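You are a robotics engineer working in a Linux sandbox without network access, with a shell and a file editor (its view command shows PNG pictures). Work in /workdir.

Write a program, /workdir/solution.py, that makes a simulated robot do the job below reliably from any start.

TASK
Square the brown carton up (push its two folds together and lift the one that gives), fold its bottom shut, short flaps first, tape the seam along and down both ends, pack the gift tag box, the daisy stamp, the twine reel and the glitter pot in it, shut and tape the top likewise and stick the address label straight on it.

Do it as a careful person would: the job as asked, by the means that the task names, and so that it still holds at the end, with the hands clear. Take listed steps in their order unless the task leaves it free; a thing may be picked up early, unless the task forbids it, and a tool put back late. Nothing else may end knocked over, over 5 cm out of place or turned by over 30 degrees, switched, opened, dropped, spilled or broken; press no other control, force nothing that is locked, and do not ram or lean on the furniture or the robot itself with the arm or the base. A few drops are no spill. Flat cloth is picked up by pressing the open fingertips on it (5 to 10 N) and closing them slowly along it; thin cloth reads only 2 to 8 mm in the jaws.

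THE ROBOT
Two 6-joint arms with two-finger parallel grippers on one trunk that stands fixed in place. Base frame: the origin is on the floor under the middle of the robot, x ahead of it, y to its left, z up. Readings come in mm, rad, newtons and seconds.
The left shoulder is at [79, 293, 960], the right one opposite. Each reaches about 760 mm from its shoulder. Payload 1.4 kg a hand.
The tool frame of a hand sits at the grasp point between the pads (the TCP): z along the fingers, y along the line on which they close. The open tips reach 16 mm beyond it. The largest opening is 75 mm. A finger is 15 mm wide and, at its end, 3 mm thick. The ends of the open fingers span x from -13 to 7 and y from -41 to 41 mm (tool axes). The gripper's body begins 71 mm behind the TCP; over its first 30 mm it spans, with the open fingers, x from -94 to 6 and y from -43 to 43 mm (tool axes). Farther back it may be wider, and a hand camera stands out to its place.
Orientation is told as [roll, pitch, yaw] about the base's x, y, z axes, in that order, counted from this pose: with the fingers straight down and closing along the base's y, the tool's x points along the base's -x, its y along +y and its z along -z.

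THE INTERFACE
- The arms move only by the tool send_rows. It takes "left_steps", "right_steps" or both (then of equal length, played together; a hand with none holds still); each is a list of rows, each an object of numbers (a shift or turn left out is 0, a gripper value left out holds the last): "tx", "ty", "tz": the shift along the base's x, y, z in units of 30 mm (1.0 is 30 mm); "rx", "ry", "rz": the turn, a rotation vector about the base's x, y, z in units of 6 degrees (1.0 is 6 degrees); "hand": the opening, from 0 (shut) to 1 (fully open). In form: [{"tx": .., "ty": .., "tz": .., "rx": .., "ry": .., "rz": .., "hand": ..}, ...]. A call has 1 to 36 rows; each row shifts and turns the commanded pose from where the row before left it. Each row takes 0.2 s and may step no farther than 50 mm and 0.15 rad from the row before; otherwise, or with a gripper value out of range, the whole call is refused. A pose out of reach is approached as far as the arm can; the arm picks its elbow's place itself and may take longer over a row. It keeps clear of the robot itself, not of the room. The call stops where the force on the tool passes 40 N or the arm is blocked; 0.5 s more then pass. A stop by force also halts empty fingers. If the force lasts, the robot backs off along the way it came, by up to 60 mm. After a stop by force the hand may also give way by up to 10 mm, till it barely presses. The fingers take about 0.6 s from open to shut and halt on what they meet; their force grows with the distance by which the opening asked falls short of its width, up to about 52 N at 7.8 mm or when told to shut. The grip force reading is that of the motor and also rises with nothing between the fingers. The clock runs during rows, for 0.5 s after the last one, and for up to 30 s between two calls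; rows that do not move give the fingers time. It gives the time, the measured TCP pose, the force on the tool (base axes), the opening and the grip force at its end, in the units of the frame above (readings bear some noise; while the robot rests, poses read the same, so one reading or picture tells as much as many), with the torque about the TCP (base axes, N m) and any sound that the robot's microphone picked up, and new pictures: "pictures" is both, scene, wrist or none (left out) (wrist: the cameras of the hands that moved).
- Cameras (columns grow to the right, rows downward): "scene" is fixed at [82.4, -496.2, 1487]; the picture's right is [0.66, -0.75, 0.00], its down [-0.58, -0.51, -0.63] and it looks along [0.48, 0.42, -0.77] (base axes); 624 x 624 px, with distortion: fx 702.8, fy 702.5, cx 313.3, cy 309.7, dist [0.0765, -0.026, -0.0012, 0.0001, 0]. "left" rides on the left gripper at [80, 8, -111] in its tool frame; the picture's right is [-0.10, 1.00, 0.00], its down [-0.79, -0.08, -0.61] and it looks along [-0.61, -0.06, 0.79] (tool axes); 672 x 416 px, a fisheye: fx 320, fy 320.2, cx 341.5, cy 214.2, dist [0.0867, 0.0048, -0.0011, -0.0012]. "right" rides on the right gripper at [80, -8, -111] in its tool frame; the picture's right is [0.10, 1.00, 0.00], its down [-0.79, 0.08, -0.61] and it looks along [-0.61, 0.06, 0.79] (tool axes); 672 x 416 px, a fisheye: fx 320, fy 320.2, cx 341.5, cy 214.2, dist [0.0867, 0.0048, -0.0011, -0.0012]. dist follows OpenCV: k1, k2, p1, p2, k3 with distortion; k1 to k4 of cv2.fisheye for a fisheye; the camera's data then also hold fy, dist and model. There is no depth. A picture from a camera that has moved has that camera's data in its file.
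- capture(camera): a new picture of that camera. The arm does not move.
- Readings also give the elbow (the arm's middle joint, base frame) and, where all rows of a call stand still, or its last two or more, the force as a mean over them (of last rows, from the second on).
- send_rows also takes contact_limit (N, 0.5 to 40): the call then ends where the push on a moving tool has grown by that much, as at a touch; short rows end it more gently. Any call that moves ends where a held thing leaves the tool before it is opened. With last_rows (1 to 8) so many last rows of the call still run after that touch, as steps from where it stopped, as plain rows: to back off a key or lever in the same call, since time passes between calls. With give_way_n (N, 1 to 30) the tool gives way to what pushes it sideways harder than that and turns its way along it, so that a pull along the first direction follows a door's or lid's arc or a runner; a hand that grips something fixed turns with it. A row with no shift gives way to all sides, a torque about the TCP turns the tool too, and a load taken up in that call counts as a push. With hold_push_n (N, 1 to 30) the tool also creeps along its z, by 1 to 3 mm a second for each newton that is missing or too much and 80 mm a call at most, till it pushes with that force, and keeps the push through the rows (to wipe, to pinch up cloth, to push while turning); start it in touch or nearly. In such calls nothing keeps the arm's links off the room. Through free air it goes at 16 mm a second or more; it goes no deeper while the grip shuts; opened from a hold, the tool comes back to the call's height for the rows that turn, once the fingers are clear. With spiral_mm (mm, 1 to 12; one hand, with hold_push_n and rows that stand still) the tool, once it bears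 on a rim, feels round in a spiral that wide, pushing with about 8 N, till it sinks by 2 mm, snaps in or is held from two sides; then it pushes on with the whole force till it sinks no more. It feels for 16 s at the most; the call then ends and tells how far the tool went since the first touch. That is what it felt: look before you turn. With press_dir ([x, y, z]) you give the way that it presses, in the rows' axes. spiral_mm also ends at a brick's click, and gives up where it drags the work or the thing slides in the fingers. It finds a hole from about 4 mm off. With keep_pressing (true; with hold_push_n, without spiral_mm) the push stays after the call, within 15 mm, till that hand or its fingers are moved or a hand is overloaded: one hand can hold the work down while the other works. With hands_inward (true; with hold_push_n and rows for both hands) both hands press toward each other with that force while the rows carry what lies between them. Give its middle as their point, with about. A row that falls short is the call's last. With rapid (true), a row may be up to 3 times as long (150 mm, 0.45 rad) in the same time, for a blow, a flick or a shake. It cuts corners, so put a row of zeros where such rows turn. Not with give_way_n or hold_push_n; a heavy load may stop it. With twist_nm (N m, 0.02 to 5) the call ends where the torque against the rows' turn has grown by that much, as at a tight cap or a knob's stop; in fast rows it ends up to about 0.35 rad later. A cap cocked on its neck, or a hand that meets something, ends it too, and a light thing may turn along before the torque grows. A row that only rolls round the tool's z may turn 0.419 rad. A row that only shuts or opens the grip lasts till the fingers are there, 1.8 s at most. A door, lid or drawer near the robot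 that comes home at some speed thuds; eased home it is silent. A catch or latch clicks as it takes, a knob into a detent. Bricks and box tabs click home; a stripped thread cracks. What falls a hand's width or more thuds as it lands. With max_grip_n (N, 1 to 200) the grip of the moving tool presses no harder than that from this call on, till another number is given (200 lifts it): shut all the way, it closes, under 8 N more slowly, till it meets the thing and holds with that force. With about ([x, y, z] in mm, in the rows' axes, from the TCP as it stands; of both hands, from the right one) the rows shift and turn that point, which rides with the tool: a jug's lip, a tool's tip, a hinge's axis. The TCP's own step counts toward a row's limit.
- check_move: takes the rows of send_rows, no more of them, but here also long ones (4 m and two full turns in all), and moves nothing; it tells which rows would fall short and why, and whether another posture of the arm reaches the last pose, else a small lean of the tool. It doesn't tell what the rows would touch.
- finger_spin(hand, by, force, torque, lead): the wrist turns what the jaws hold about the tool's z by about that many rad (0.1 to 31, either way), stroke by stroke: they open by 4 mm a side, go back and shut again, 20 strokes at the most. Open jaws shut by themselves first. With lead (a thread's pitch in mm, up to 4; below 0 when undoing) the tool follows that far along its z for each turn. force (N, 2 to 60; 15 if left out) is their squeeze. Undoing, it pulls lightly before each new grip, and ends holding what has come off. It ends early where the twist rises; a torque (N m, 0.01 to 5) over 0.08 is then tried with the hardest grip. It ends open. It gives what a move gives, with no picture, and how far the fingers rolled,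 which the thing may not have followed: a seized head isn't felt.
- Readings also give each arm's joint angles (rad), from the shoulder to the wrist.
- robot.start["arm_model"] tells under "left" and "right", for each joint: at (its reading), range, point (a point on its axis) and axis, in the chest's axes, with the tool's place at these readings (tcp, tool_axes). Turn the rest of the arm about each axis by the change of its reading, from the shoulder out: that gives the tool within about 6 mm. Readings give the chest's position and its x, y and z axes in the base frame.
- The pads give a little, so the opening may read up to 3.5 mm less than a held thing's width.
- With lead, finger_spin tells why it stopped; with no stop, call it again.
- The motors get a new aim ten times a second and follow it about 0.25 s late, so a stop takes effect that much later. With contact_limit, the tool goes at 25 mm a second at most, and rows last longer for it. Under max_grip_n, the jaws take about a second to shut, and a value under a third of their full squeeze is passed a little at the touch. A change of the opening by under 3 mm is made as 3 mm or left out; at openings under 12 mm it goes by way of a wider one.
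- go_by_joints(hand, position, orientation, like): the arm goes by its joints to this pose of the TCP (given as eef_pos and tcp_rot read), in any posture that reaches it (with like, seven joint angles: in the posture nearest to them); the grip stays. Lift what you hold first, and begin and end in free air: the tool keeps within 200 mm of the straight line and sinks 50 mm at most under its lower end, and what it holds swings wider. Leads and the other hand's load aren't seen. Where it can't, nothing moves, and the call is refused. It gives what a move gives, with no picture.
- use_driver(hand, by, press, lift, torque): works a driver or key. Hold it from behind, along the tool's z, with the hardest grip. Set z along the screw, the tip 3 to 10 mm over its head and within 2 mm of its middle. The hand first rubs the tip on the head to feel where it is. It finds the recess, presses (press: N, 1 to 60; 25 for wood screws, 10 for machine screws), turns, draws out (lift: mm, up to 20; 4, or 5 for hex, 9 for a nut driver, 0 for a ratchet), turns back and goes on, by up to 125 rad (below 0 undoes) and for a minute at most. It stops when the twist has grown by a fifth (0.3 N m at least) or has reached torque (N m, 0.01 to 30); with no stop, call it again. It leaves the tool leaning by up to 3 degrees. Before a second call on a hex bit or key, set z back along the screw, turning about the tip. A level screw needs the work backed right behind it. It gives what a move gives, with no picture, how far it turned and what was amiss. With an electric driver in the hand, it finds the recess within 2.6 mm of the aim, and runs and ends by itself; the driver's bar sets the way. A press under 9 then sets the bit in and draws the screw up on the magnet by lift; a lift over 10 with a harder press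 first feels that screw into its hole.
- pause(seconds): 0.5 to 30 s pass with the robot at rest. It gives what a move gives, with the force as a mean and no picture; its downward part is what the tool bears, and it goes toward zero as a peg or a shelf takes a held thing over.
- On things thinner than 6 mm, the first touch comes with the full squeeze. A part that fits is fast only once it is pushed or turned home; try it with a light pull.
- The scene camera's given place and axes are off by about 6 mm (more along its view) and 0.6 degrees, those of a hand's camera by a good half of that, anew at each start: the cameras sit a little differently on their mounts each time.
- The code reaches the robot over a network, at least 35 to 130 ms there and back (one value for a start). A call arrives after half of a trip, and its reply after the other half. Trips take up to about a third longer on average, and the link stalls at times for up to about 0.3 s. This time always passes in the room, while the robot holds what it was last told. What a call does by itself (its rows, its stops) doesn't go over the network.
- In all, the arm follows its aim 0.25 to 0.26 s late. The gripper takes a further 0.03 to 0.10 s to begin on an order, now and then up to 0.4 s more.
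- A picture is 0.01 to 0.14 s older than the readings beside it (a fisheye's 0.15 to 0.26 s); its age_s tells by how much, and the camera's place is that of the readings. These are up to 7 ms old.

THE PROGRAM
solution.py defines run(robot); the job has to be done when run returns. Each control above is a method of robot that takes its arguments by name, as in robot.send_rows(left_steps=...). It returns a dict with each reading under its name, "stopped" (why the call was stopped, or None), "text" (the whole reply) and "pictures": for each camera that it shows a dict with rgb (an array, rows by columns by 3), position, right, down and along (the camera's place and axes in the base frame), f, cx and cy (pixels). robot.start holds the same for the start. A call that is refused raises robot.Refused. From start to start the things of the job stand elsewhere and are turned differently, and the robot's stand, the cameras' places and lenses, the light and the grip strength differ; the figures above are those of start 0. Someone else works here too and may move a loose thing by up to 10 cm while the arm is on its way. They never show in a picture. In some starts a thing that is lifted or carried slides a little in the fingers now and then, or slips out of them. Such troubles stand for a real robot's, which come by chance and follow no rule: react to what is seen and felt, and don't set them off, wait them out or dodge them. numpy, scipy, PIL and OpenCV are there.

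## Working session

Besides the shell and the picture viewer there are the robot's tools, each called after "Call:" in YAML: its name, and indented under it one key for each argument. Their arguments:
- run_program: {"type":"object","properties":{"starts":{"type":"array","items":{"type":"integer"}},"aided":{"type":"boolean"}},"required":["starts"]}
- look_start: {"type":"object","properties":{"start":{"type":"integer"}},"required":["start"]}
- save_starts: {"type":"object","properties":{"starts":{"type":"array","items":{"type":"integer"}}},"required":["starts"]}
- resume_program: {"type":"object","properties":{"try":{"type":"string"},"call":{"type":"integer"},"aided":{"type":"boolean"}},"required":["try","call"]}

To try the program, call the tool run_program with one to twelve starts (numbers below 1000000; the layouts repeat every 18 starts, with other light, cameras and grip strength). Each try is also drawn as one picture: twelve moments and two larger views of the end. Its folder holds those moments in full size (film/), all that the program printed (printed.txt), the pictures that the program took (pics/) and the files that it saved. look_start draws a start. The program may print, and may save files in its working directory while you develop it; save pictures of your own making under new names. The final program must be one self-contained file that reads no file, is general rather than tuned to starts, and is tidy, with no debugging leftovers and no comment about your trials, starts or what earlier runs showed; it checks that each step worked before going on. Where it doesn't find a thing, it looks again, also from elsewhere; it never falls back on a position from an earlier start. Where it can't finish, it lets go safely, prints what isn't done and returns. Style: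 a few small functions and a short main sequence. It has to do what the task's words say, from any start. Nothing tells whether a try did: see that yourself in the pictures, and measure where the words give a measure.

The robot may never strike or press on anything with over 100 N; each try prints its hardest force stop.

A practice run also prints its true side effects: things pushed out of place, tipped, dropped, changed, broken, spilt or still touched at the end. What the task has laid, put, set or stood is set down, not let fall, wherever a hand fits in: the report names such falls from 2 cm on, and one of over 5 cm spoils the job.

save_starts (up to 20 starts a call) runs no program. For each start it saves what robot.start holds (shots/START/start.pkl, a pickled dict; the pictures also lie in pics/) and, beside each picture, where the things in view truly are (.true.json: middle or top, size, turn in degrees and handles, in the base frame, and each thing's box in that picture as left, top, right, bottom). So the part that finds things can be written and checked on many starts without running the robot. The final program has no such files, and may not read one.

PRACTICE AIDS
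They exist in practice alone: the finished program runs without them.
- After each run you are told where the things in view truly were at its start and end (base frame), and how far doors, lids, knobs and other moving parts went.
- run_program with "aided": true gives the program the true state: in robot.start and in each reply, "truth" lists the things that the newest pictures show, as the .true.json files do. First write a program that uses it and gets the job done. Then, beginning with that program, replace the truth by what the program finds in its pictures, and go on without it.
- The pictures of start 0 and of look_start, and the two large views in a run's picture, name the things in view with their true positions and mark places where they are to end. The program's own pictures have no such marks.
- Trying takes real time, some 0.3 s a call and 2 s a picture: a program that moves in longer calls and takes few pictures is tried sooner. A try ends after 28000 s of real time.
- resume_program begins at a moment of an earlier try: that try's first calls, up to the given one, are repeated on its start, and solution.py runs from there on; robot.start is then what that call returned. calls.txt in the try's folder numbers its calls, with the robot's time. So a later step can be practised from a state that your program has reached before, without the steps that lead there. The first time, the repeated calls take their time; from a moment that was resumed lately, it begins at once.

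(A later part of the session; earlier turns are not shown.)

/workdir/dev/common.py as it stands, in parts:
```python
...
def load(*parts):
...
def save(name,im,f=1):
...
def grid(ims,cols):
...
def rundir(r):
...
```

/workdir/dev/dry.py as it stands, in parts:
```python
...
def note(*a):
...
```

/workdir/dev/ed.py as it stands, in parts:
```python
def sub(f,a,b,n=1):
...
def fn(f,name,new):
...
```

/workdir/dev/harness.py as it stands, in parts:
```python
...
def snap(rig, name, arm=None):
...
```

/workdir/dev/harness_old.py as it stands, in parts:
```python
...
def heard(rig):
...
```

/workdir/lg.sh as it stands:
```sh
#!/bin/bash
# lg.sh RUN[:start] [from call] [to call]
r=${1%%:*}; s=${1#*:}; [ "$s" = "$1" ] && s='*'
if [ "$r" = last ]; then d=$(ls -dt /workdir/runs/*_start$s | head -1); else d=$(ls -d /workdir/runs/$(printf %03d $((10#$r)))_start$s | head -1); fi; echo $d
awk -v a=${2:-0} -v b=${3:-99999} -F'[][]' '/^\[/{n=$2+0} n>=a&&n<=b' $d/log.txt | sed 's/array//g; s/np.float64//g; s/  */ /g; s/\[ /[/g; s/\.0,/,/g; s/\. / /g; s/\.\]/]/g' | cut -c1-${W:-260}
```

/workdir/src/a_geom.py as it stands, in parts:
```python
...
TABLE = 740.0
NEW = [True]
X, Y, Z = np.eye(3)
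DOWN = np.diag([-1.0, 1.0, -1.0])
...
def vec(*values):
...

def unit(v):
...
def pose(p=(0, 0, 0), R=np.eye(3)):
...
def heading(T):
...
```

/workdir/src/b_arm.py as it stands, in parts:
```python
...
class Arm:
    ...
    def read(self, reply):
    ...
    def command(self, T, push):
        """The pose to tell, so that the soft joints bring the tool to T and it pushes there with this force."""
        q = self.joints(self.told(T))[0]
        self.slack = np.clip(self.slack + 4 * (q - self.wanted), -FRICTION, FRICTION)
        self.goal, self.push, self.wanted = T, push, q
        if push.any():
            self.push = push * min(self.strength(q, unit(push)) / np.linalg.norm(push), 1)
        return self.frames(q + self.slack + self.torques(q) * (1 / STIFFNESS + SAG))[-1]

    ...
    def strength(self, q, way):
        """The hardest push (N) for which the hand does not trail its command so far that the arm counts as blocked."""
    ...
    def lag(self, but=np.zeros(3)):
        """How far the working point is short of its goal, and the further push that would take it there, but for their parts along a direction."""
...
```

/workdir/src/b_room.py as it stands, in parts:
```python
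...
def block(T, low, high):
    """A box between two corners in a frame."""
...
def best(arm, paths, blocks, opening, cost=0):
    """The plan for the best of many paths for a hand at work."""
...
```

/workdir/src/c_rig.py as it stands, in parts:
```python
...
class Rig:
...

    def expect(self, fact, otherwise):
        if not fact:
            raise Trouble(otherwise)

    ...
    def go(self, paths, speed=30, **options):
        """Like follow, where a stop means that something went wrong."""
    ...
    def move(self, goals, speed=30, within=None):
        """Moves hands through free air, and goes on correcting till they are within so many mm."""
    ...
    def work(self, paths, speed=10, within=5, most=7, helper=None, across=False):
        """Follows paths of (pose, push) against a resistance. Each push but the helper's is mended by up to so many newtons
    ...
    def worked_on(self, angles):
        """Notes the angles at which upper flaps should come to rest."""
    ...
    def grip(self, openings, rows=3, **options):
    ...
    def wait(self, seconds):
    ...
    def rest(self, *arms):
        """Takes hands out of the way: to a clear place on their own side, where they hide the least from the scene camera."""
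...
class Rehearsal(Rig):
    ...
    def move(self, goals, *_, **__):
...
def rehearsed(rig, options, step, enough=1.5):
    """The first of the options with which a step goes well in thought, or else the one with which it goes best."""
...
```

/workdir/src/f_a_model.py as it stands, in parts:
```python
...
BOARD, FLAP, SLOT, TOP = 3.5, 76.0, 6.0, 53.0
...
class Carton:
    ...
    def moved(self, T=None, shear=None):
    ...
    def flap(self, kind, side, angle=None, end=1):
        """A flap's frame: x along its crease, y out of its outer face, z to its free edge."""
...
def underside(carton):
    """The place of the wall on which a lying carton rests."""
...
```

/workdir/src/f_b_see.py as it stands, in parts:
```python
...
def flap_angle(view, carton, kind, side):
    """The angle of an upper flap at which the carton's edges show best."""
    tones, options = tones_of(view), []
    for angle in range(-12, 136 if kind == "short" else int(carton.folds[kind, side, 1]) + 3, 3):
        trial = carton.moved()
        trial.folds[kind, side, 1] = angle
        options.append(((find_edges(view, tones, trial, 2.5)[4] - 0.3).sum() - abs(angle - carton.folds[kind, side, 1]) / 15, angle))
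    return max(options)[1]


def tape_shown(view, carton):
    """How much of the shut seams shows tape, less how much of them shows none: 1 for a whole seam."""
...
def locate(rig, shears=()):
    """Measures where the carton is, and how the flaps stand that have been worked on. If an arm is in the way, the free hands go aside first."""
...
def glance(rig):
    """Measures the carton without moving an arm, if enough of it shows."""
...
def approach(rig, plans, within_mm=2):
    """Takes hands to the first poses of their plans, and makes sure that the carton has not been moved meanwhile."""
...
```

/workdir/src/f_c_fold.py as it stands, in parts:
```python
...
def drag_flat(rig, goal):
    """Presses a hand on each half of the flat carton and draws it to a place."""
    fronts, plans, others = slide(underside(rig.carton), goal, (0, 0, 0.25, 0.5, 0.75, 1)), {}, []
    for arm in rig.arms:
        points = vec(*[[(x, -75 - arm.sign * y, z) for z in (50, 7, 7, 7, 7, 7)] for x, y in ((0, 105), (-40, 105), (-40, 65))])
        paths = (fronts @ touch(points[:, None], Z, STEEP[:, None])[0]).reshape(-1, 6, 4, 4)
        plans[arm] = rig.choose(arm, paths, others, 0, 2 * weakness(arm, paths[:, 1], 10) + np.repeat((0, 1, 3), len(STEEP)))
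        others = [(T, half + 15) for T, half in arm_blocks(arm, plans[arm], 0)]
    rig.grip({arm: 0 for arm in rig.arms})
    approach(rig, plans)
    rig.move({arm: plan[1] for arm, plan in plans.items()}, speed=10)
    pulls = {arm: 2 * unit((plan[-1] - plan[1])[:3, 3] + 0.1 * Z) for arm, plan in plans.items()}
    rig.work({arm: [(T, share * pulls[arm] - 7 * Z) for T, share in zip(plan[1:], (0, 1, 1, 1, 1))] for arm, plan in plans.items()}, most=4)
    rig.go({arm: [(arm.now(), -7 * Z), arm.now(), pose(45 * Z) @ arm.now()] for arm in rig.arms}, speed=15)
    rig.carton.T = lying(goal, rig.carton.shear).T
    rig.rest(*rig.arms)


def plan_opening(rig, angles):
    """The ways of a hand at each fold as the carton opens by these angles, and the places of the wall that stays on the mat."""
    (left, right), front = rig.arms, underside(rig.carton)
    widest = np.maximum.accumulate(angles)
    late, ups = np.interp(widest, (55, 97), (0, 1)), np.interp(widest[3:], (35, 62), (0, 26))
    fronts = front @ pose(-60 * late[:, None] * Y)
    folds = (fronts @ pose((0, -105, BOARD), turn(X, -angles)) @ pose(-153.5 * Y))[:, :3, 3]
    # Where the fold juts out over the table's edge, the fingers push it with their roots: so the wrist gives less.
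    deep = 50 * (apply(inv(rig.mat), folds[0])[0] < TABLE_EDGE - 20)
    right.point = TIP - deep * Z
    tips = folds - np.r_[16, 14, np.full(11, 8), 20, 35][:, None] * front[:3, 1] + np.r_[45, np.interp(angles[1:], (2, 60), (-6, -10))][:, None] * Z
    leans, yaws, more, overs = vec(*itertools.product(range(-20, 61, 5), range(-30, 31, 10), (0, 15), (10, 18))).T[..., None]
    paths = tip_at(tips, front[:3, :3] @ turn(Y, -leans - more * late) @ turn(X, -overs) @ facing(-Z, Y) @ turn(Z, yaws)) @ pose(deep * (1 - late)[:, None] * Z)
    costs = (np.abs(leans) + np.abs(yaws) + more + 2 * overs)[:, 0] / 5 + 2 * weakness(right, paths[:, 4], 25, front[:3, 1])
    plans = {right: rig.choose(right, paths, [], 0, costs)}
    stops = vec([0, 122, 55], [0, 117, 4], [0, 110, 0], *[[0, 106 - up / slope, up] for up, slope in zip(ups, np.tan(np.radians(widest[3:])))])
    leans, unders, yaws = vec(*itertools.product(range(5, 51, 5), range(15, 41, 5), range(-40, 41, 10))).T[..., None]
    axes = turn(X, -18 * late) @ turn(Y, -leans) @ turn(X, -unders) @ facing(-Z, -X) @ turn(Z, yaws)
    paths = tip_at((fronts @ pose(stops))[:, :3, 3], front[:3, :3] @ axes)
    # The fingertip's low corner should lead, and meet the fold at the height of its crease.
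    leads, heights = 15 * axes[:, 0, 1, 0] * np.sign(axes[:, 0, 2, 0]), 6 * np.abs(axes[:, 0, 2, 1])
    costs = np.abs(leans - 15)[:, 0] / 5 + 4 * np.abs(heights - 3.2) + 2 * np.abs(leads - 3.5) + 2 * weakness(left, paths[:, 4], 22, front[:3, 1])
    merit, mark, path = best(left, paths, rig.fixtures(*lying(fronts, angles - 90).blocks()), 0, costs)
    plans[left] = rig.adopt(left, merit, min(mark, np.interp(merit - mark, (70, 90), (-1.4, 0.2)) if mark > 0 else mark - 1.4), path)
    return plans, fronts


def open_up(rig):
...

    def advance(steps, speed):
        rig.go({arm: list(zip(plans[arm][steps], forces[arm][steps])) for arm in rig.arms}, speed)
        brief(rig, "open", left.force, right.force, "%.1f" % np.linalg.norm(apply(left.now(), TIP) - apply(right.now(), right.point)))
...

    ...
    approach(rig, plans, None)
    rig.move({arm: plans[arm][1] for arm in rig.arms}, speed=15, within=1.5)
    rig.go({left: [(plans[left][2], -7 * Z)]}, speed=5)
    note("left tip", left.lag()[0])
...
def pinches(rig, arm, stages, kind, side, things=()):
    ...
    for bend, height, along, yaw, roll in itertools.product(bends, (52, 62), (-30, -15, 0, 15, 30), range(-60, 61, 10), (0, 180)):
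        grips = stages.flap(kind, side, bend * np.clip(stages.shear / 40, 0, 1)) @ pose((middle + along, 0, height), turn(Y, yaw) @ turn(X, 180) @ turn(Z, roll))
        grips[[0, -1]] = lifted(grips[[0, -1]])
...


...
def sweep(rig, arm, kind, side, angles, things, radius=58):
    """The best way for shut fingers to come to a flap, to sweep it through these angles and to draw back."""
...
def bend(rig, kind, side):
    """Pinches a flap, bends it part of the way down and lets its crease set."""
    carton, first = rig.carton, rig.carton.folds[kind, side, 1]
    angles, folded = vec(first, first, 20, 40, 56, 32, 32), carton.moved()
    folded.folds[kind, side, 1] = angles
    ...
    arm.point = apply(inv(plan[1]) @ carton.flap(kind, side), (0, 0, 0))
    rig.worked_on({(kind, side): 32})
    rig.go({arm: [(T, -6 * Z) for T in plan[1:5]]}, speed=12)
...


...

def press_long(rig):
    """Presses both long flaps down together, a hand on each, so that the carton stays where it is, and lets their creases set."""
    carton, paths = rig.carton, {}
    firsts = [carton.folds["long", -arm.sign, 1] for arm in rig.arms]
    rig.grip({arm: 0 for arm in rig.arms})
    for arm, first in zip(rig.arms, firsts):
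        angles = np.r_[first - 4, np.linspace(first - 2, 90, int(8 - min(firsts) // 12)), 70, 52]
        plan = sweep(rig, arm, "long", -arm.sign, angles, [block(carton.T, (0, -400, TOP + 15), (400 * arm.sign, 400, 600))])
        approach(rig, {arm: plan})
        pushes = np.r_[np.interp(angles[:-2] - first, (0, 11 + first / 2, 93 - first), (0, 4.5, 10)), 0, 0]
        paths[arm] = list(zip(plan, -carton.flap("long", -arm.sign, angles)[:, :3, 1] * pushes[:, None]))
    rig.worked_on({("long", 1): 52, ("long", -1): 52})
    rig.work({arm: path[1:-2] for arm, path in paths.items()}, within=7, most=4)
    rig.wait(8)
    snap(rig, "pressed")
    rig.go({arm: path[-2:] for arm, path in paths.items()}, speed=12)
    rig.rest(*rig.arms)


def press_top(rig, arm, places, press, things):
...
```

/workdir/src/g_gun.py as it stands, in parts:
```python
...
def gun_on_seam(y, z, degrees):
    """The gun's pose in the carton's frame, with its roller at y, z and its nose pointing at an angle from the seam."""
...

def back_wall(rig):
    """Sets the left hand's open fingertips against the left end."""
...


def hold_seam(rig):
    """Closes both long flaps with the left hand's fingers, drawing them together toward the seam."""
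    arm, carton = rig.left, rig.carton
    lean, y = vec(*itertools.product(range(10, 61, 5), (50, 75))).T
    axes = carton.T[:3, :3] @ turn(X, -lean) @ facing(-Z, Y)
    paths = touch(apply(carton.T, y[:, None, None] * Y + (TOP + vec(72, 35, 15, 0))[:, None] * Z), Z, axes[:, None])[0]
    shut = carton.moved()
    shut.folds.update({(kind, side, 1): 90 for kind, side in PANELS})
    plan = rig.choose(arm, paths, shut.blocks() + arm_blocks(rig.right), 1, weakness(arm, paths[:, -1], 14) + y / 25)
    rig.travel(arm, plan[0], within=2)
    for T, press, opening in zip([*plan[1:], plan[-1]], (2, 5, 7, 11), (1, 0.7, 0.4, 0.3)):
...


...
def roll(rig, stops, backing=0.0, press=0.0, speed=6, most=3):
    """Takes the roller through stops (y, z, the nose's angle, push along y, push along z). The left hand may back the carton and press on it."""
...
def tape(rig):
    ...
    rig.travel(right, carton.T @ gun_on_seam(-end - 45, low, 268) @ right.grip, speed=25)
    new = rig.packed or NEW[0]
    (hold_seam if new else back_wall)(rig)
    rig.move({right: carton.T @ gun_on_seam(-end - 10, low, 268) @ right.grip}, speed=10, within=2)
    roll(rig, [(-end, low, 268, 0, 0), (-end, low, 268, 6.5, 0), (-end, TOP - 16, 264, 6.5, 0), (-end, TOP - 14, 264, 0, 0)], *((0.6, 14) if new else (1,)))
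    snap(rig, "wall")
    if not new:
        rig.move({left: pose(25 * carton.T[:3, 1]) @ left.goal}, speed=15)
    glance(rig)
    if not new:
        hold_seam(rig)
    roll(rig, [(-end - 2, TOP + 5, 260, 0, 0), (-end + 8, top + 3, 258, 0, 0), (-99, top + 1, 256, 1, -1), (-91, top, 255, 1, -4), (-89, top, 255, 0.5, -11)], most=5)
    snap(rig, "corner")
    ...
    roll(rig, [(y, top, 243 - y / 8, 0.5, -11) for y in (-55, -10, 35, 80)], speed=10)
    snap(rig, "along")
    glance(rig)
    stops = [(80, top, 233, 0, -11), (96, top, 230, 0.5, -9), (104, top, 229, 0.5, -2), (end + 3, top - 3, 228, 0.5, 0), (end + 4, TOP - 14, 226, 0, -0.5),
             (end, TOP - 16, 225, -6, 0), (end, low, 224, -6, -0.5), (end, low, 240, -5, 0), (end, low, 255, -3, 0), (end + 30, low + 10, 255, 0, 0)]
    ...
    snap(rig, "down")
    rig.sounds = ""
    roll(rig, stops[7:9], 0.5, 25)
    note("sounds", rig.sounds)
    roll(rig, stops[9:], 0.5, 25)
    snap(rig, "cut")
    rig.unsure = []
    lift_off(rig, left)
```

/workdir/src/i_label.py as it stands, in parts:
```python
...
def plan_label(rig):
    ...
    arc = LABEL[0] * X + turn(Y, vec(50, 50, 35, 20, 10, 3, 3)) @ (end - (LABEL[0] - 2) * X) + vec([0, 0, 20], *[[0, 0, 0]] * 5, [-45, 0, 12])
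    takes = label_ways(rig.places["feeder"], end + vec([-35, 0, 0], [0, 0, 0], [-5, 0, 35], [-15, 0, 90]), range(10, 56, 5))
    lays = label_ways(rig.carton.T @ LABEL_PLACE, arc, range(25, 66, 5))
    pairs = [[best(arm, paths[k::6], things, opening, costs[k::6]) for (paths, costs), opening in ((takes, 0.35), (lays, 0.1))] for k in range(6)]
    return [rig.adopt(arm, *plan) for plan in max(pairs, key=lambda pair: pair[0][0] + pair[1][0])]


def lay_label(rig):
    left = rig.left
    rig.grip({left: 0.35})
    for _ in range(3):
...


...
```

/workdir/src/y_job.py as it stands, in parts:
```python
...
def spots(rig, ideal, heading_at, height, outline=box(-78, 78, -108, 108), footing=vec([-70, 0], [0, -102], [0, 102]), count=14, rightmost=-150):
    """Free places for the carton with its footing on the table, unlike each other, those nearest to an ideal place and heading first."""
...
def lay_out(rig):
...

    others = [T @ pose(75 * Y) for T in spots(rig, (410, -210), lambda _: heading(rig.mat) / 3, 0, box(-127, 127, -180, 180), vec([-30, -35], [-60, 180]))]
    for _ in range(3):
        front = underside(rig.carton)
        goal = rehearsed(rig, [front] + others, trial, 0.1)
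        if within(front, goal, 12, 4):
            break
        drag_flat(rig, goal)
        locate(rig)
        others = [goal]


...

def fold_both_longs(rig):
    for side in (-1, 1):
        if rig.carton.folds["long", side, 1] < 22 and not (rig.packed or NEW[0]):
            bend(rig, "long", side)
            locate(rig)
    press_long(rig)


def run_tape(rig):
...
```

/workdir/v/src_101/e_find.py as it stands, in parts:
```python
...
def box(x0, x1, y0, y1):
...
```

```bash
cd /workdir; for r in 101_start18 101_start21 101_start26 101_start35 102_start36 102_start46; do echo == $r; grep "lay_label" runs/$r/trace.txt | grep -B1 -A1 "left_steps', 6)\] stick_label/lay_label/grip" | sed 's/stops so far.*//; s/stopped=None//' | cut -c1-160; grep "find feeder\|label width\|label at\|find label" runs/$r/log.txt | tail -n +2 | cut -c1-120; done; cd dev; python3 sheet.py 102:46 "label|over|trouble"; ls ../runs/102_start46/v_0[89]*
```

```text
== 101_start18
940 t=1808.1 send_rows [('left_steps', 5)] stick_label/lay_label/move  L [561.8, 174.5, 823.3] F[-3.6, 0.8, 3.0] w26.0 
941 t=1810.1 send_rows [('left_steps', 6)] stick_label/lay_label/grip  L [563.9, 174.1, 826.7] F[-4.9, 0.3, 1.6] w0.0 
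942 t=1813.9 send_rows [('left_steps', 16)] stick_label/lay_label  L [549.1, 175.2, 908.5] F[2.6, -0.8, -2.3] w0.0 
[934] find feeder scene score 0.81 moved [0.2 2.1] err [ 5.7 10.2] -1.7
[937] find feeder scene score 0.80 moved [0.3 1.6] err [ 6.  10.2] -0.2
[941] label width 0.0
[961] find label scene score 0.79 moved [4.  1.3] err [ 8.8 12.7] -0.1
[961] label at [34.9  0.8 53. ] -88.6509541474559
== 101_start21
954 t=1825.6 send_rows [('left_steps', 1)] stick_label/lay_label/move  L [559.2, 155.5, 819.1] F[0.8, 0.4, 0.7] w26.0 
955 t=1827.6 send_rows [('left_steps', 6)] stick_label/lay_label/grip  L [560.5, 156.2, 823.5] F[-1.7, 0.6, 2.8] w0.2 
956 t=1831.4 send_rows [('left_steps', 16)] stick_label/lay_label  L [543.4, 155.6, 903.0] F[3.0, -0.4, -1.9] w0.2 
[943] find feeder scene score 0.74 moved [0.2 2.2] err [ 0.  -0.8] -1.9
[950] find feeder scene score 0.73 moved [0.5 1.7] err [ 0.5 -0.8] -0.2
[955] label width 0.2
[975] find label scene score 0.90 moved [2.7 1.4] err [-1.   0.5] 0.4
[975] label at [33.7  0.2 53. ] -88.56715187481964
== 101_start26
861 t=1647.3 send_rows [('left_steps', 1)] stick_label/lay_label/move  L [496.5, 110.3, 827.3] F[1.3, -2.5, 0.5] w26.0 
862 t=1649.3 send_rows [('left_steps', 6)] stick_label/lay_label/grip  L [497.3, 110.6, 835.4] F[-2.6, -0.5, 2.1] w0.0 
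863 t=1653.3 send_rows [('left_steps', 17)] stick_label/lay_label  L [481.0, 112.2, 914.8] F[0.6, 1.4, -2.7] w0.0 
[853] find feeder scene score 0.80 moved [0.3 0.8] err [-4.4 12.9] -0.8
[857] find feeder scene score 0.81 moved [0.1 1.1] err [-4.3 13. ] 0.4
[862] label width 0.0
[878] find label scene score 0.96 moved [1.  0.4] err [-0.4 11.8] 0.4
[878] label at [30.9  1.  53. ] -89.57273098547377
== 101_start35
879 t=1613.7 send_rows [('left_steps', 1)] stick_label/lay_label/move  L [532.7, 106.9, 813.8] F[-1.3, 1.0, 1.2] w26.0 
880 t=1615.9 send_rows [('left_steps', 6)] stick_label/lay_label/grip  L [534.7, 106.4, 823.4] F[-2.5, 0.1, 3.6] w0.3 
881 t=1619.7 send_rows [('left_steps', 16)] stick_label/lay_label  L [516.1, 106.5, 901.1] F[2.4, -0.6, -2.5] w0.3 
[871] find feeder scene score 0.87 moved [0.1 1.5] err [-11.6   3.1] -0.4
[875] find feeder scene score 0.87 moved [0.3 1.4] err [-11.3   3.1] 1.0
[880] label width 0.3
[904] find label scene score 0.85 moved [2.8 1.3] err [-10.9   2.8] -0.7
[904] label at [33.7 -0.6 53. ] -91.29011515802806
== 102_start36
908 t=1757.1 send_rows [('left_steps', 1)] stick_label/lay_label/move  L [561.6, 169.8, 821.4] F[-0.1, -0.6, 0.4] w25.9 
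909 t=1759.2 send_rows [('left_steps', 6)] stick_label/lay_label/grip  L [563.0, 168.9, 827.2] F[0.1, -0.5, 2.5] w0.1 
910 t=1763.0 send_rows [('left_steps', 16)] stick_label/lay_label  L [549.0, 169.1, 910.7] F[2.7, -1.0, -2.5] w0.1 
[899] find feeder scene score 0.86 moved [0.2 2. ] err [1.9 8.9] 0.9
[903] find feeder scene score 0.85 moved [0.6 2.2] err [2.5 8.9] -1.3
[909] label width 0.1
[931] find label scene score 0.86 moved [6.  0.2] err [2.8 8.9] 0.1
[931] label at [36.   3.3 53. ] -90.23617807882593
== 102_start46
868 t=1675.7 send_rows [('left_steps', 5)] stick_label/lay_label/move  L [415.1, 177.6, 833.8] F[-2.7, 0.8, 1.7] w26.0 
869 t=1677.7 send_rows [('left_steps', 6)] stick_label/lay_label/grip  L [417.8, 175.9, 838.0] F[-2.5, 0.2, 1.9] w0.0 
870 t=1681.5 send_rows [('left_steps', 16)] stick_label/lay_label  L [399.8, 178.6, 924.3] F[-0.5, 1.7, -2.6] w0.0 
--
904 t=1750.4 send_rows [('left_steps', 5)] stick_label/lay_label/move  L [418.1, 177.6, 833.4] F[-2.0, 0.3, 1.9] w26.0 
905 t=1752.4 send_rows [('left_steps', 6)] stick_label/lay_label/grip  L [424.0, 174.2, 844.1] F[-2.5, 0.2, 4.3] w0.0 
906 t=1756.2 send_rows [('left_steps', 16)] stick_label/lay_label  L [402.1, 179.3, 922.0] F[1.9, -0.5, -3.6] w0.0 
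[861] find feeder scene score 0.70 moved [0.2 2.3] err [-5.7  3. ] 1.7
[865] find feeder scene score 0.71 moved [0.3 2.3] err [-5.6  3.3] -0.6
[869] label width 0.0
[888] find label scene score 0.24 moved [76.9 33.5] err [  23.3 -247.6] -4.1
[897] find feeder scene score 0.72 moved [5.1 5.2] err [-5.6  3.4] -0.4
[901] find feeder scene score 0.71 moved [0.3 1.8] err [-5.3  3.2] -2.3
[905] label width 0.0
[925] find label scene score 0.83 moved [2.6 1.4] err [-2.5  4.9] -0.8
[925] label at [33.5  0.7 53. ] -91.40669768061787
../runs/102_start46/v_0800_wall.pkl
../runs/102_start46/v_0801_carton.pkl
../runs/102_start46/v_0810_corner.pkl
../runs/102_start46/v_0823_along.pkl
../runs/102_start46/v_0824_carton.pkl
../runs/102_start46/v_0842_down.pkl
../runs/102_start46/v_0848_cut.pkl
../runs/102_start46/v_0858_carton.pkl
../runs/102_start46/v_0860_carton.pkl
../runs/102_start46/v_0861_find_feeder.pkl
../runs/102_start46/v_0865_find_feeder.pkl
../runs/102_start46/v_0867_label.pkl
../runs/102_start46/v_0873_over.pkl
../runs/102_start46/v_0887_carton.pkl
../runs/102_start46/v_0888_find_label.pkl
../runs/102_start46/v_0889_trouble.pkl
../runs/102_start46/v_0896_carton.pkl
../runs/102_start46/v_0897_find_feeder.pkl
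../runs/102_start46/v_0901_find_feeder.pkl
../runs/102_start46/v_0903_label.pkl
../runs/102_start46/v_0908_over.pkl
../runs/102_start46/v_0924_carton.pkl
../runs/102_start46/v_0925_find_label.pkl
../runs/102_start46/v_0941_labelled.pkl
../runs/102_start46/v_0942_find_gun.pkl
../runs/102_start46/v_0947_find_gun.pkl
../runs/102_start46/v_0961_find_gun.pklTraceback (most recent call last):
  File "/workdir/dev/sheet.py", line 21, in <module>
    save('a',grid(ims,min(cols,len(ims))));print(d,len(fs))
             ~~~~^^^^^^^^^^^^^^^^^^^^^^^^
  File "/workdir/dev/common.py", line 24, in grid
    h=max(i.shape[0] for i in ims);w=max(i.shape[1] for i in ims)
ValueError: max() iterable argument is empty
```

```bash
cd /workdir/dev; cat sheet.py; cat > t101.py <<'E'
from common import *
import glob
g=load()
ims=[]
for f in ['102_start46/v_0867_label','102_start46/v_0903_label','102_start46/v_0873_over','102_start46/v_0908_over']+[x[8:-4] for x in glob.glob('../runs/102_start36/*_label.pkl') if 'find' not in x]+[x[8:-4] for x in glob.glob('../runs/101_start35/*_label.pkl') if 'find' not in x]:
    d=pickle.load(open('../runs/'+f+'.pkl','rb'));im=cv2.imdecode(d['view']['rgb'],1)[...,::-1]
    if im.shape[0]>500: im=cv2.resize(im[60:372,100:604],(672,416))
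    ims.append(np.ascontiguousarray(im))
save('a',grid(ims,2))
E
python3 t101.py
```

```text
from common import *
# sheet.py RUN pattern [crop] [size] [cols]
d=rundir(sys.argv[1]);pats=sys.argv[2].split(',')
fs=[]
for f in sorted(glob.glob(d+'/v_*.pkl')):
    n=int(os.path.basename(f)[2:6])
    for p in pats:
        if (('-' in p and int(p.split('-')[0])<=n<=int(p.split('-')[1])) if '-' in p else (n==int(p) if p.isdigit() else p in os.path.basename(f))): fs.append(f);break
crop=[int(x) for x in sys.argv[3].split(',')] if len(sys.argv)>3 else [60,60,560,560]
size=int(sys.argv[4]) if len(sys.argv)>4 else 380
cols=int(sys.argv[5]) if len(sys.argv)>5 else 4
g=load();ims=[]
for f in fs[:24]:
    v=loadview(g,f);im=v.rgb.copy()
    if os.environ.get('DRAW') and (v.info.get('seen') or v.info['carton']):
        c=v.info.get('seen') or v.info['carton'];b=c.blocks();o,p,_,_=g['outline'](v,b)
        for px in v.project(g['on_blocks'](b,o,p)): cv2.circle(im,tuple(map(int,px)),1,(0,255,255),-1)
    if im.shape[0]==624: im=im[crop[1]:crop[3],crop[0]:crop[2]]
    im=cv2.resize(im,(size,int(size*im.shape[0]/im.shape[1])),interpolation=cv2.INTER_AREA if size<im.shape[1] else cv2.INTER_CUBIC)
    cv2.putText(im,os.path.basename(f)[2:-4],(3,14),0,.5,(255,255,0),1);ims.append(im)
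save('a',grid(ims,min(cols,len(ims))));print(d,len(fs))
```

View /workdir/v/a.png

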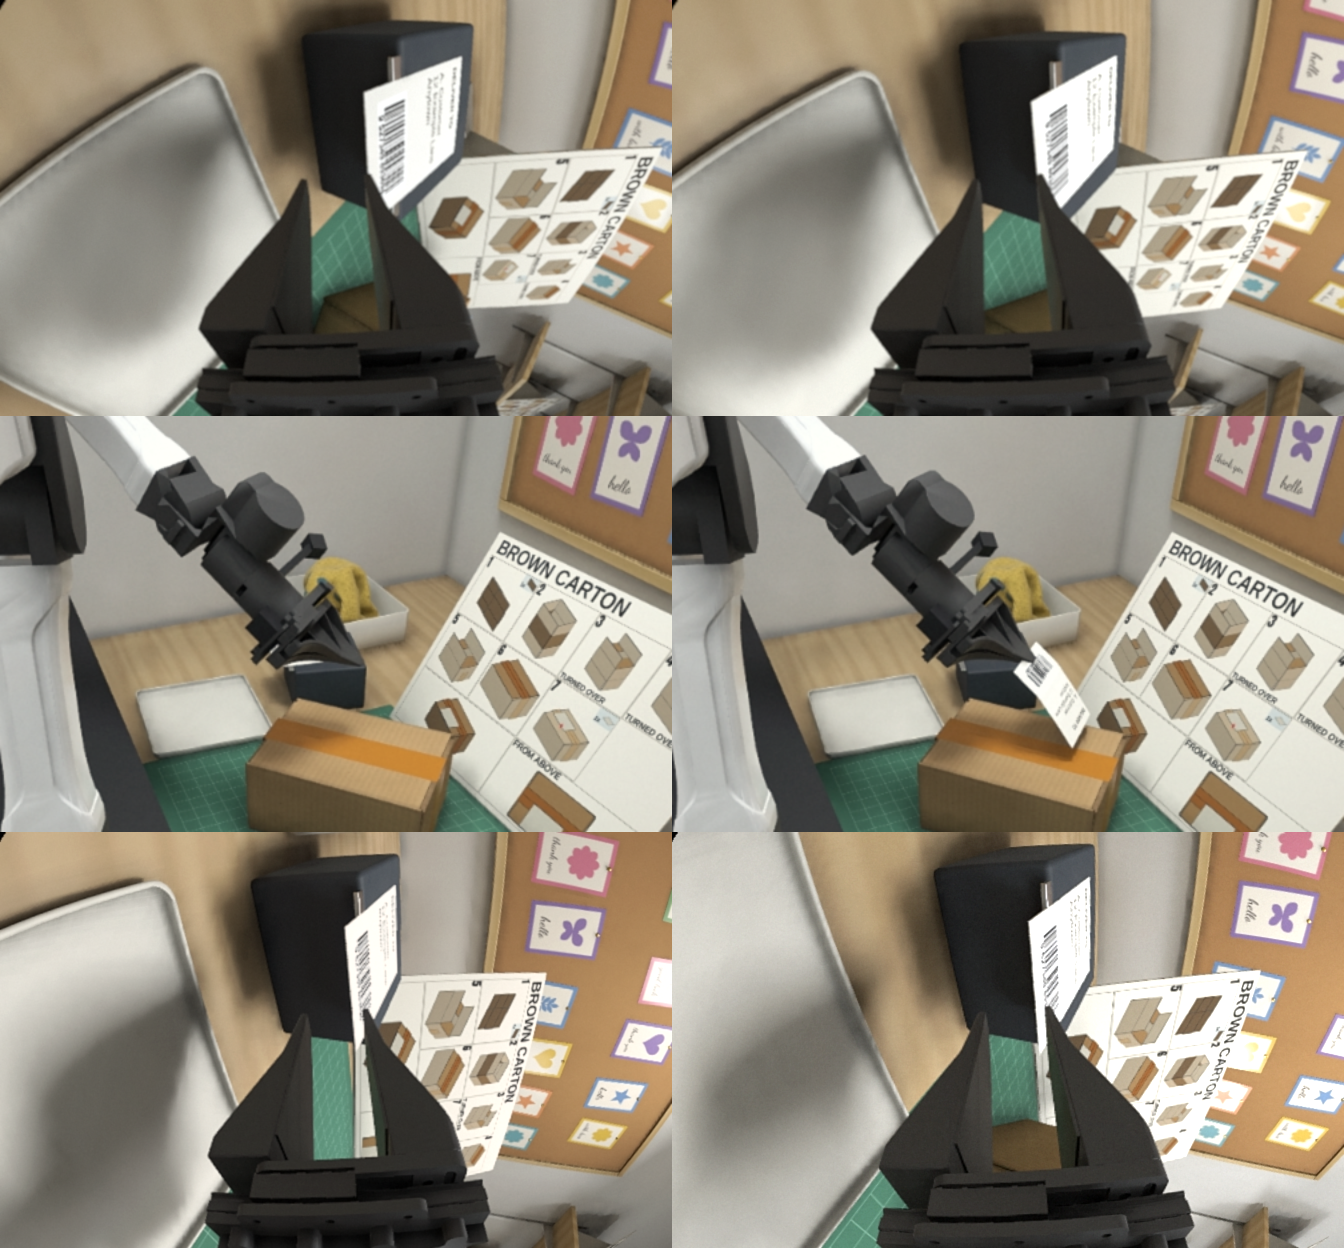

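```bash
cd /workdir; cp -r src v/src_102; cat > /tmp/e1.py <<'E'
import sys; sys.path.insert(0,'/workdir/dev')
from ed import *
sub('a_geom.py','NEW = [True]\n','')
sub('b_arm.py','self.push = push * min(self.strength(q, unit(push)) / np.linalg.norm(push), 1)',
 'self.push = push * min((self.strength(q, unit(push)) - self.weight * unit(push)[2]) / np.linalg.norm(push), 1)')
# drag
sub('f_c_fold.py','for z in (50, 7, 7, 7, 7, 7)]','for z in (50, 11, 11, 11, 11, 11)]')
sub('f_c_fold.py','pulls = {arm: 2 * unit(','pulls = {arm: 2.5 * unit(')
sub('f_c_fold.py','(0, 1, 1, 1, 1))] for arm, plan in plans.items()}, most=4)','(0, 1, 1, 1, 1))] for arm, plan in plans.items()}, most=5, across=True)')
sub('f_c_fold.py','fronts = front @ pose(-60 * late[:, None] * Y)','fronts = front @ pose(late[:, None] * (np.clip(410 - front[0, 3], 0, 35), -60, 0))')
sub('f_c_fold.py','''    rig.move({arm: plans[arm][1] for arm in rig.arms}, speed=15, within=1.5)
    rig.go({left''','''    rig.move({arm: pose(10 * Z) @ plans[arm][1] for arm in rig.arms}, speed=15)
    rig.move({arm: plans[arm][1] for arm in rig.arms}, speed=3, within=1.5)
    rig.go({left''')
sub('f_c_fold.py','grips = stages.flap(kind, side, bend * np.clip(stages.shear / 40, 0, 1))','grips = stages.flap(kind, side, stages.folds[kind, side, 1] + bend * np.clip(stages.shear / 40, 0, 1))')
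sub('f_c_fold.py','angles, folded = vec(first, first, 20, 40, 56, 32, 32), carton.moved()','''last = 56 if kind == "short" else 48
    angles, folded = vec(first, first, 20, 35, last, 0.56 * last, 0.56 * last), carton.moved()''')
sub('f_c_fold.py','rig.worked_on({(kind, side): 32})','rig.worked_on({(kind, side): angles[-1]})')
fn('f_c_fold.py','press_long','''def press_long(rig):
    """Presses both long flaps down together, a hand on each, so that the carton stays where it is, and lets their creases set."""
    carton, paths = rig.carton, {}
    rig.grip({arm: 0 for arm in rig.arms})
    for arm in rig.arms:
        first = carton.folds["long", -arm.sign, 1]
        angles = np.r_[first - 4, np.linspace(first - 2, 90, 5), 70, 52]
        plan = sweep(rig, arm, "long", -arm.sign, angles, [block(carton.T, (0, -400, TOP + 15), (400 * arm.sign, 400, 600))])
        approach(rig, {arm: plan})
        paths[arm] = list(zip(plan, -carton.flap("long", -arm.sign, angles)[:, :3, 1] * (0.6, 0.6, 1) * vec(0, 0, 3, 6, 8, 10, 0, 0)[:, None]))
    rig.worked_on({("long", 1): 52, ("long", -1): 52})
    rig.work({arm: path[1:-2] for arm, path in paths.items()}, most=3)
    rig.wait(7)
    snap(rig, "pressed")
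    flat = all(abs(arm.lag()[0][2]) < 14 for arm in rig.arms)
    rig.go({arm: path[-2:] for arm, path in paths.items()}, speed=12)
    rig.rest(*rig.arms)
    rig.expect(flat, "a long flap did not go down")
''')
sub('f_b_see.py','''    return max(options)[1]


def tape_shown''','''    return max(options)[1] if abs(max(options)[1] - carton.folds[kind, side, 1]) > 12 else carton.folds[kind, side, 1]


def tape_shown''')
sub('f_b_see.py','"""The angle of an upper flap at which the carton\'s edges show best."""','"""The angle of an upper flap at which the carton\'s edges show best, or the expected one if that is near it."""')
fn('y_job.py','fold_both_longs','''def fold_both_longs(rig):
    for side in (-1, 1):
        if rig.carton.folds["long", side, 1] < 20:
            bend(rig, "long", side)
            locate(rig)
            rig.expect(rig.carton.folds["long", side, 1] >= 20, "a long flap did not stay bent")
    press_long(rig)
''')
sub('y_job.py','''    others = [T @ pose(75 * Y) for T in spots(rig, (410, -210), lambda _: heading(rig.mat) / 3, 0, box(-127, 127, -180, 180), vec([-30, -35], [-60, 180]))]
    for _ in range(3):
        front = underside(rig.carton)
        goal = rehearsed(rig, [front] + others, trial, 0.1)''','''    others = [T @ pose(75 * Y) for T in spots(rig, (410, -210), lambda _: heading(rig.mat) / 3, 0, box(-112, 112, -166, 166), vec([-30, -35], [-60, 180]), 20)]
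    for enough in (0.1, -0.6, -1.4):
        front = underside(rig.carton)
        goal = rehearsed(rig, [front] + others, trial, enough)''')
# tape
s=open('/workdir/src/g_gun.py').read()
a=s.index('def back_wall');b=s.index('def hold_seam');open('/workdir/src/g_gun.py','w').write(s[:a]+s[b:])
sub('g_gun.py','''    new = rig.packed or NEW[0]
    (hold_seam if new else back_wall)(rig)
    rig.move({right: carton.T @ gun_on_seam(-end - 10, low, 268) @ right.grip}, speed=10, within=2)
    roll(rig, [(-end, low, 268, 0, 0), (-end, low, 268, 6.5, 0), (-end, TOP - 16, 264, 6.5, 0), (-end, TOP - 14, 264, 0, 0)], *((0.6, 14) if new else (1,)))
    snap(rig, "wall")
    if not new:
        rig.move({left: pose(25 * carton.T[:3, 1]) @ left.goal}, speed=15)
    glance(rig)
    if not new:
        hold_seam(rig)
''','''    hold_seam(rig)
    rig.sounds = ""
    for push in (6.5, 9):
        if not rig.heard("rip"):
            rig.move({right: carton.T @ gun_on_seam(-end - 10, low, 268) @ right.grip}, speed=10, within=2)
            roll(rig, [(-end, low, 268, 0, 0), (-end, low, 268, push, 0), (-end, TOP - 16, 264, push, 0), (-end, TOP - 14, 264, 0, 0)], 0.6, 14)
            snap(rig, "wall")
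            glance(rig)
    rig.expect(rig.heard("rip"), "the tape did not take hold")
''')
sub('g_gun.py','''    snap(rig, "along")
''','''    snap(rig, "along")
    rig.expect(not rig.heard("snap"), "the tape has parted")
''')
sub('g_gun.py','''    rig.sounds = ""
    roll(rig, stops[7:9], 0.5, 25)
    note("sounds", rig.sounds)
    roll(rig, stops[9:], 0.5, 25)
    snap(rig, "cut")
''','''    for _ in range(3):
        if not rig.heard("snap"):
            roll(rig, stops[7:9], 0.5, 25)
    roll(rig, stops[9:], 0.5, 25)
    snap(rig, "cut")
    rig.expect(rig.heard("snap"), "the tape was not cut")
''')
sub('c_rig.py','''    def expect(self, fact, otherwise):''','''    def heard(self, sound):
        return sound in self.sounds

    def expect(self, fact, otherwise):''')
# label
sub('i_label.py','end + vec([-35, 0, 0], [0, 0, 0], [-5, 0, 35], [-15, 0, 90])','end + vec([-35, 0, 6], [1, 0, 6], [-5, 0, 35], [-15, 0, 90])')
sub('i_label.py','((takes, 0.35), (lays, 0.1))','((takes, 0.45), (lays, 0.1))')
sub('i_label.py','rig.grip({left: 0.35})','rig.grip({left: 0.45})')
E
python3 /tmp/e1.py; cat dev/ed.py; grep -n "def spots" src/y_job.py
```

```text
def sub(f,a,b,n=1):
    f='/workdir/src/'+f if '/' not in f else f
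    s=open(f).read(); assert s.count(a)==n,(f,a,s.count(a)); open(f,'w').write(s.replace(a,b))
def fn(f,name,new):
    "replace a top-level function or a method"
    import re
    f='/workdir/src/'+f; s=open(f).read()
    m=re.search(r'^( *)def %s\(.*?(?=\n+^\1(?:def |class |@)|\n+^[^\s]|\n*\Z)'%name,s,re.S|re.M); assert m,name
    open(f,'w').write(s[:m.start()]+new.strip('\n')+s[m.end():])
5:def spots(rig, ideal, heading_at, height, outline=box(-78, 78, -108, 108), footing=vec([-70, 0], [0, -102], [0, 102]), count=14, rightmost=-150):
```

```bash
cd /workdir; W=170 ./lg.sh 102:50 0 195 | grep -v "fit\|approach" | cut -c1-200 | head -60; W=170 ./lg.sh 102:41 0 70 | grep -v "fit\|approach" | cut -c1-200 | head -20;  W=170 ./lg.sh 102:49 0 70 | grep -v "fit\|approach" | cut -c1-200 | head -20
```

```text
/workdir/runs/102_start50
[0] CHECKPOINT 0 t 0 real 0 cpu 1
[0] ===== measure the cameras and arms
[30] cells [20 0] [-5184.8 -4741 0 ]
[30] left 8 8 [0.4 -0.6 0.1 2.7 -1.6 0.1] [0.2 3.5 -3 ] [12.7 10.6 -2.6]
[44] STOPPED short [([77.6, 29.1])] calibrate
[50] STOPPED short [([29.4, 5.8])] calibrate
[53] STOPPED short [([217.5, 50.2])] calibrate
[58] cells [20 0] [-1112.8 -390.1 0 ]
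[58] right 8 3 [-0.1 -0.2 -0.1 3.4 -1.2 -1.2] [2.8 -1.1 5.3] [13.6 20.6 -0.2]
[58] TROUBLE the right arm could not be measured against the mat persist/calibrate/expect
[59] [506 237 742] -45.0 0 trouble
[91] cells [0 0] [-5688.5 -4713.2 0 ]
[91] left 8 8 [0.3 -0.5 -0 2.8 -1.6 0 ] [-0.1 3.2 -2.3] [11.8 10.8 -2.1]
[105] STOPPED short [([30.6, 12.7])] calibrate
[114] STOPPED short [([224.9, 47.3])] calibrate
[117] STOPPED short [([324.6, 55.3])] calibrate
[119] cells [20 0] [-1658.1 -840.1 0 ]
[119] right 8 3 [0.4 0.9 -0.1 2.8 -1.9 -0.7] [-2.9 8.6 -8.4] [25.1 18.7 -2.2]
[119] TROUBLE the right arm could not be measured against the mat persist/calibrate/expect
[120] [506 237 742] -45.0 0 trouble
[153] cells [0 0] [-5771.6 -4698.7 0 ]
[153] left 8 8 [0.3 -0.6 0.1 2.8 -1.6 -0 ] [-0.3 3.2 -2.5] [12.3 11.3 -2.3]
[167] STOPPED short [([15.3, 6.4])] calibrate
[173] STOPPED short [([29.5, 6.1])] calibrate
[176] STOPPED stopped in row 3 (right hand): the arm was blocked; the commanded pose is now the measured one calibrate
[181] cells [20 0] [-1671 -1073 0]
[181] right 8 4 [0.1 0.2 -0.1 3.5 -1.6 -0.7] [7.3 -0.3 -11.5] [36.3 20.7 -0.5]
[182] CHECKPOINT 1 t 268.2 real 405 cpu 43
[182] ===== find the things
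[182] NEW True
[186] find gun scene score 0.84 moved [32.9 0.3]
[187] find feeder scene score 0.92 moved [26.2 0.7] err [-0.8 9.1] 0.8
[188] find tray scene score 0.53 moved [7.6 0.2] err [6.1 4.7] -0.1
[189] find gift tag box scene score 0.79 moved [59 3.8] err [0.1 8.7] -4.0
[190] find daisy stamp scene score 0.83 moved [56.2 3.8] err [0.1 7.8] -3.9
[191] find twine reel scene score 0.87 moved [65.5 0 ] err [-0.3 8.6] -0.1
[192] find glitter pot scene score 0.65 moved [57.7 0 ] err [-1.1 9.7] -0.1
[192] CHECKPOINT 2 t 275.2 real 424 cpu 45
[192] ===== open the carton
[193] located [557.2 194.8 746.4] shear -86.5 moved [4.1 0.1] err [-2.9 12 -0.2] -0.1 tilt 0 flaps [0 0 0 0] 
[193] rehearsed trial [7] -0.4
[193] plan left 108.9 8.9 erect/lay_out/drag_flat
[193] plan right 97.7 4.7 erect/lay_out/drag_flat
/workdir/runs/102_start41
[0] CHECKPOINT 0 t 0 real 0 cpu 1
[0] ===== measure the cameras and arms
[30] cells [0 0] [-5562 -5012.5 0 ]
[30] left 8 8 [0.2 -0.7 -0.1 -0.7 -1.5 -2.7] [-0.9 -0.9 0.3] [6.7 -0.3 -1 ]
[44] STOPPED short [([43.1, 19 ])] calibrate
[50] STOPPED short [([58.4, 11.9])] calibrate
[58] cells [0 0] [-3241.4 -1564 0 ]
[58] right 8 7 [0 -0.5 0.4 0.2 -0.7 1.2] [2.5 1 3.5] [8.3 -2.7 -2.5]
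[59] CHECKPOINT 1 t 92.4 real 155 cpu 18
[59] ===== find the things
[59] NEW True
[63] find gun scene score 0.82 moved [40.8 1.3]
[64] find feeder scene score 0.91 moved [12.9 2.5] err [8.3 -3.5] 1.3
[65] find tray scene score 0.57 moved [3.2 11 ] err [10.4 -4.9] -0.2
[66] find gift tag box scene score 0.76 moved [53.5 2.7] err [10.6 -6.3] -3.0
[67] find daisy stamp scene score 0.83 moved [59.3 3 ] err [8.4 -4.8] -3.2
[68] find twine reel scene score 0.82 moved [62 0] err [8.6 -3.8] -0.2
[69] find glitter pot scene score 0.62 moved [60.9 0 ] err [6.7 -1.5] -0.2
[69] CHECKPOINT 2 t 100.0 real 177 cpu 20
/workdir/runs/102_start49
[0] CHECKPOINT 0 t 0 real 0 cpu 1
[0] ===== measure the cameras and arms
[30] cells [0 0] [-6074 -4960.1 0 ]
[30] left 8 8 [-0.1 -0.7 0.4 0 0.9 0.4] [1.4 -2 5 ] [-6.7 3.8 -1.2]
[44] STOPPED short [([33.7, 17.7])] calibrate
[58] cells [0 0] [-2586.2 -2239 0 ]
[58] right 8 5 [-0.1 -0.4 0.2 2.3 -1 -0.7] [3.9 -1.1 2.8] [1.9 8.1 -1.9]
[59] CHECKPOINT 1 t 90.8 real 157 cpu 16
[59] ===== find the things
[59] NEW True
[63] find gun scene score 0.84 moved [39.5 3.7]
[64] find feeder scene score 0.91 moved [23.4 8 ] err [-9.6 5.2] 1.0
[65] find tray scene score 0.64 moved [15 18.1] err [-9.4 3.6] -0.1
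[66] find gift tag box scene score 0.84 moved [54.6 0 ] err [-8.5 3.6] -0.1
[67] find daisy stamp scene score 0.83 moved [59 1.1] err [-9.4 3.4] 1.1
[68] find twine reel scene score 0.81 moved [59.8 0 ] err [-9 4.9] -0.1
[69] find glitter pot scene score 0.61 moved [62.6 0 ] err [-10.7 6.8] -0.1
[69] CHECKPOINT 2 t 98.3 real 179 cpu 18
[69] ===== open the carton
```

```bash
cd /workdir; sed -n '32,58p' runs/102_start50/trace.txt | grep -v capture | grep -v pause | cut -c1-420; cd dev; cat > t102.py <<'E'
from common import *
d=rundir('102:50'); fs=sorted(glob.glob(d+'/pics/*right.png'))[:10]
print(fs)
ims=[cv2.resize(cv2.imread(f)[...,::-1],(448,277)) for f in fs]
save('a',grid(ims,3))
E
python3 t102.py | cut -c1-300; cat ../src/d_mat.py | sed -n '/^def lock_hand_view/,$p'
```

```text
32 t=51.5 send_rows [('right_steps', 21)] calibrate/park/travel stopped=None R [270.2, -299.8, 1005.2] F[-1.4, -1.7, -2.3] w75.0 
35 t=55.4 send_rows [('right_steps', 10)] calibrate stopped=None R [438.8, 77.4, 982.1] F[-7.1, -7.0, -5.0] w75.0 
38 t=59.2 send_rows [('right_steps', 10)] calibrate stopped=None R [584.2, -81.2, 935.3] F[-11.7, -2.1, -3.7] w75.0 
41 t=62.7 send_rows [('right_steps', 8)] calibrate stopped=None R [511.7, 143.8, 962.6] F[-7.7, -9.3, -2.5] w75.0 
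44 t=65.6 send_rows [('right_steps', 10)] calibrate stopped=None R [432.1, 147.3, 929.2] F[3.2, 7.9, 0.3] w75.0 right hand out of reach, approached as far as the arm can: row 6 (row 6: the arm would meet the other arm; short by 8.0 mm and 0.052 rad)
47 t=69.6 send_rows [('right_steps', 11)] calibrate stopped=None R [360.3, 30.7, 1042.1] F[4.1, 5.4, 2.8] w75.0 
50 t=73.2 send_rows [('right_steps', 9)] calibrate stopped=None R [296.4, 223.0, 937.2] F[-1.5, -9.5, -0.5] w75.0 right hand out of reach, approached as far as the arm can: row 9 (row 9: the arm would meet the other arm; short by 29.0 mm and 0.105 rad) | the right forearm leant on something, up to 5 N
53 t=75.2 send_rows [('right_steps', 8)] calibrate stopped=None R [296.3, 223.1, 937.2] F[-0.9, -9.7, -0.7] w75.0 right hand out of reach, approached as far as the arm can: row 1 (row 1: the arm would meet the other arm; short by 30.0 mm and 0.122 rad) | the right forearm leant on something, up to 5 N
56 t=78.8 send_rows [('right_steps', 9)] calibrate stopped=None R [508.8, 29.3, 926.0] F[-11.1, -3.7, -2.5] w75.0 the right forearm leant on something, up to 5 N
['/workdir/runs/102_start50/pics/000_right.png', '/workdir/runs/102_start50/pics/041_right.png', '/workdir/runs/102_start50/pics/044_right.png', '/workdir/runs/102_start50/pics/048_right.png', '/workdir/runs/102_start50/pics/051_right.png', '/workdir/runs/102_start50/pics/055_right.png', '/workdir/r
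def lock_hand_view(view, mat):
    """Finds a hand camera's true pose from the mat's lines, but for a shift by whole cells. Tells whether they fit."""
    return catch_grid(view, mat, 8) and lock_on_grid(view, mat, (5, 3, 3), 0.33) > 60
```

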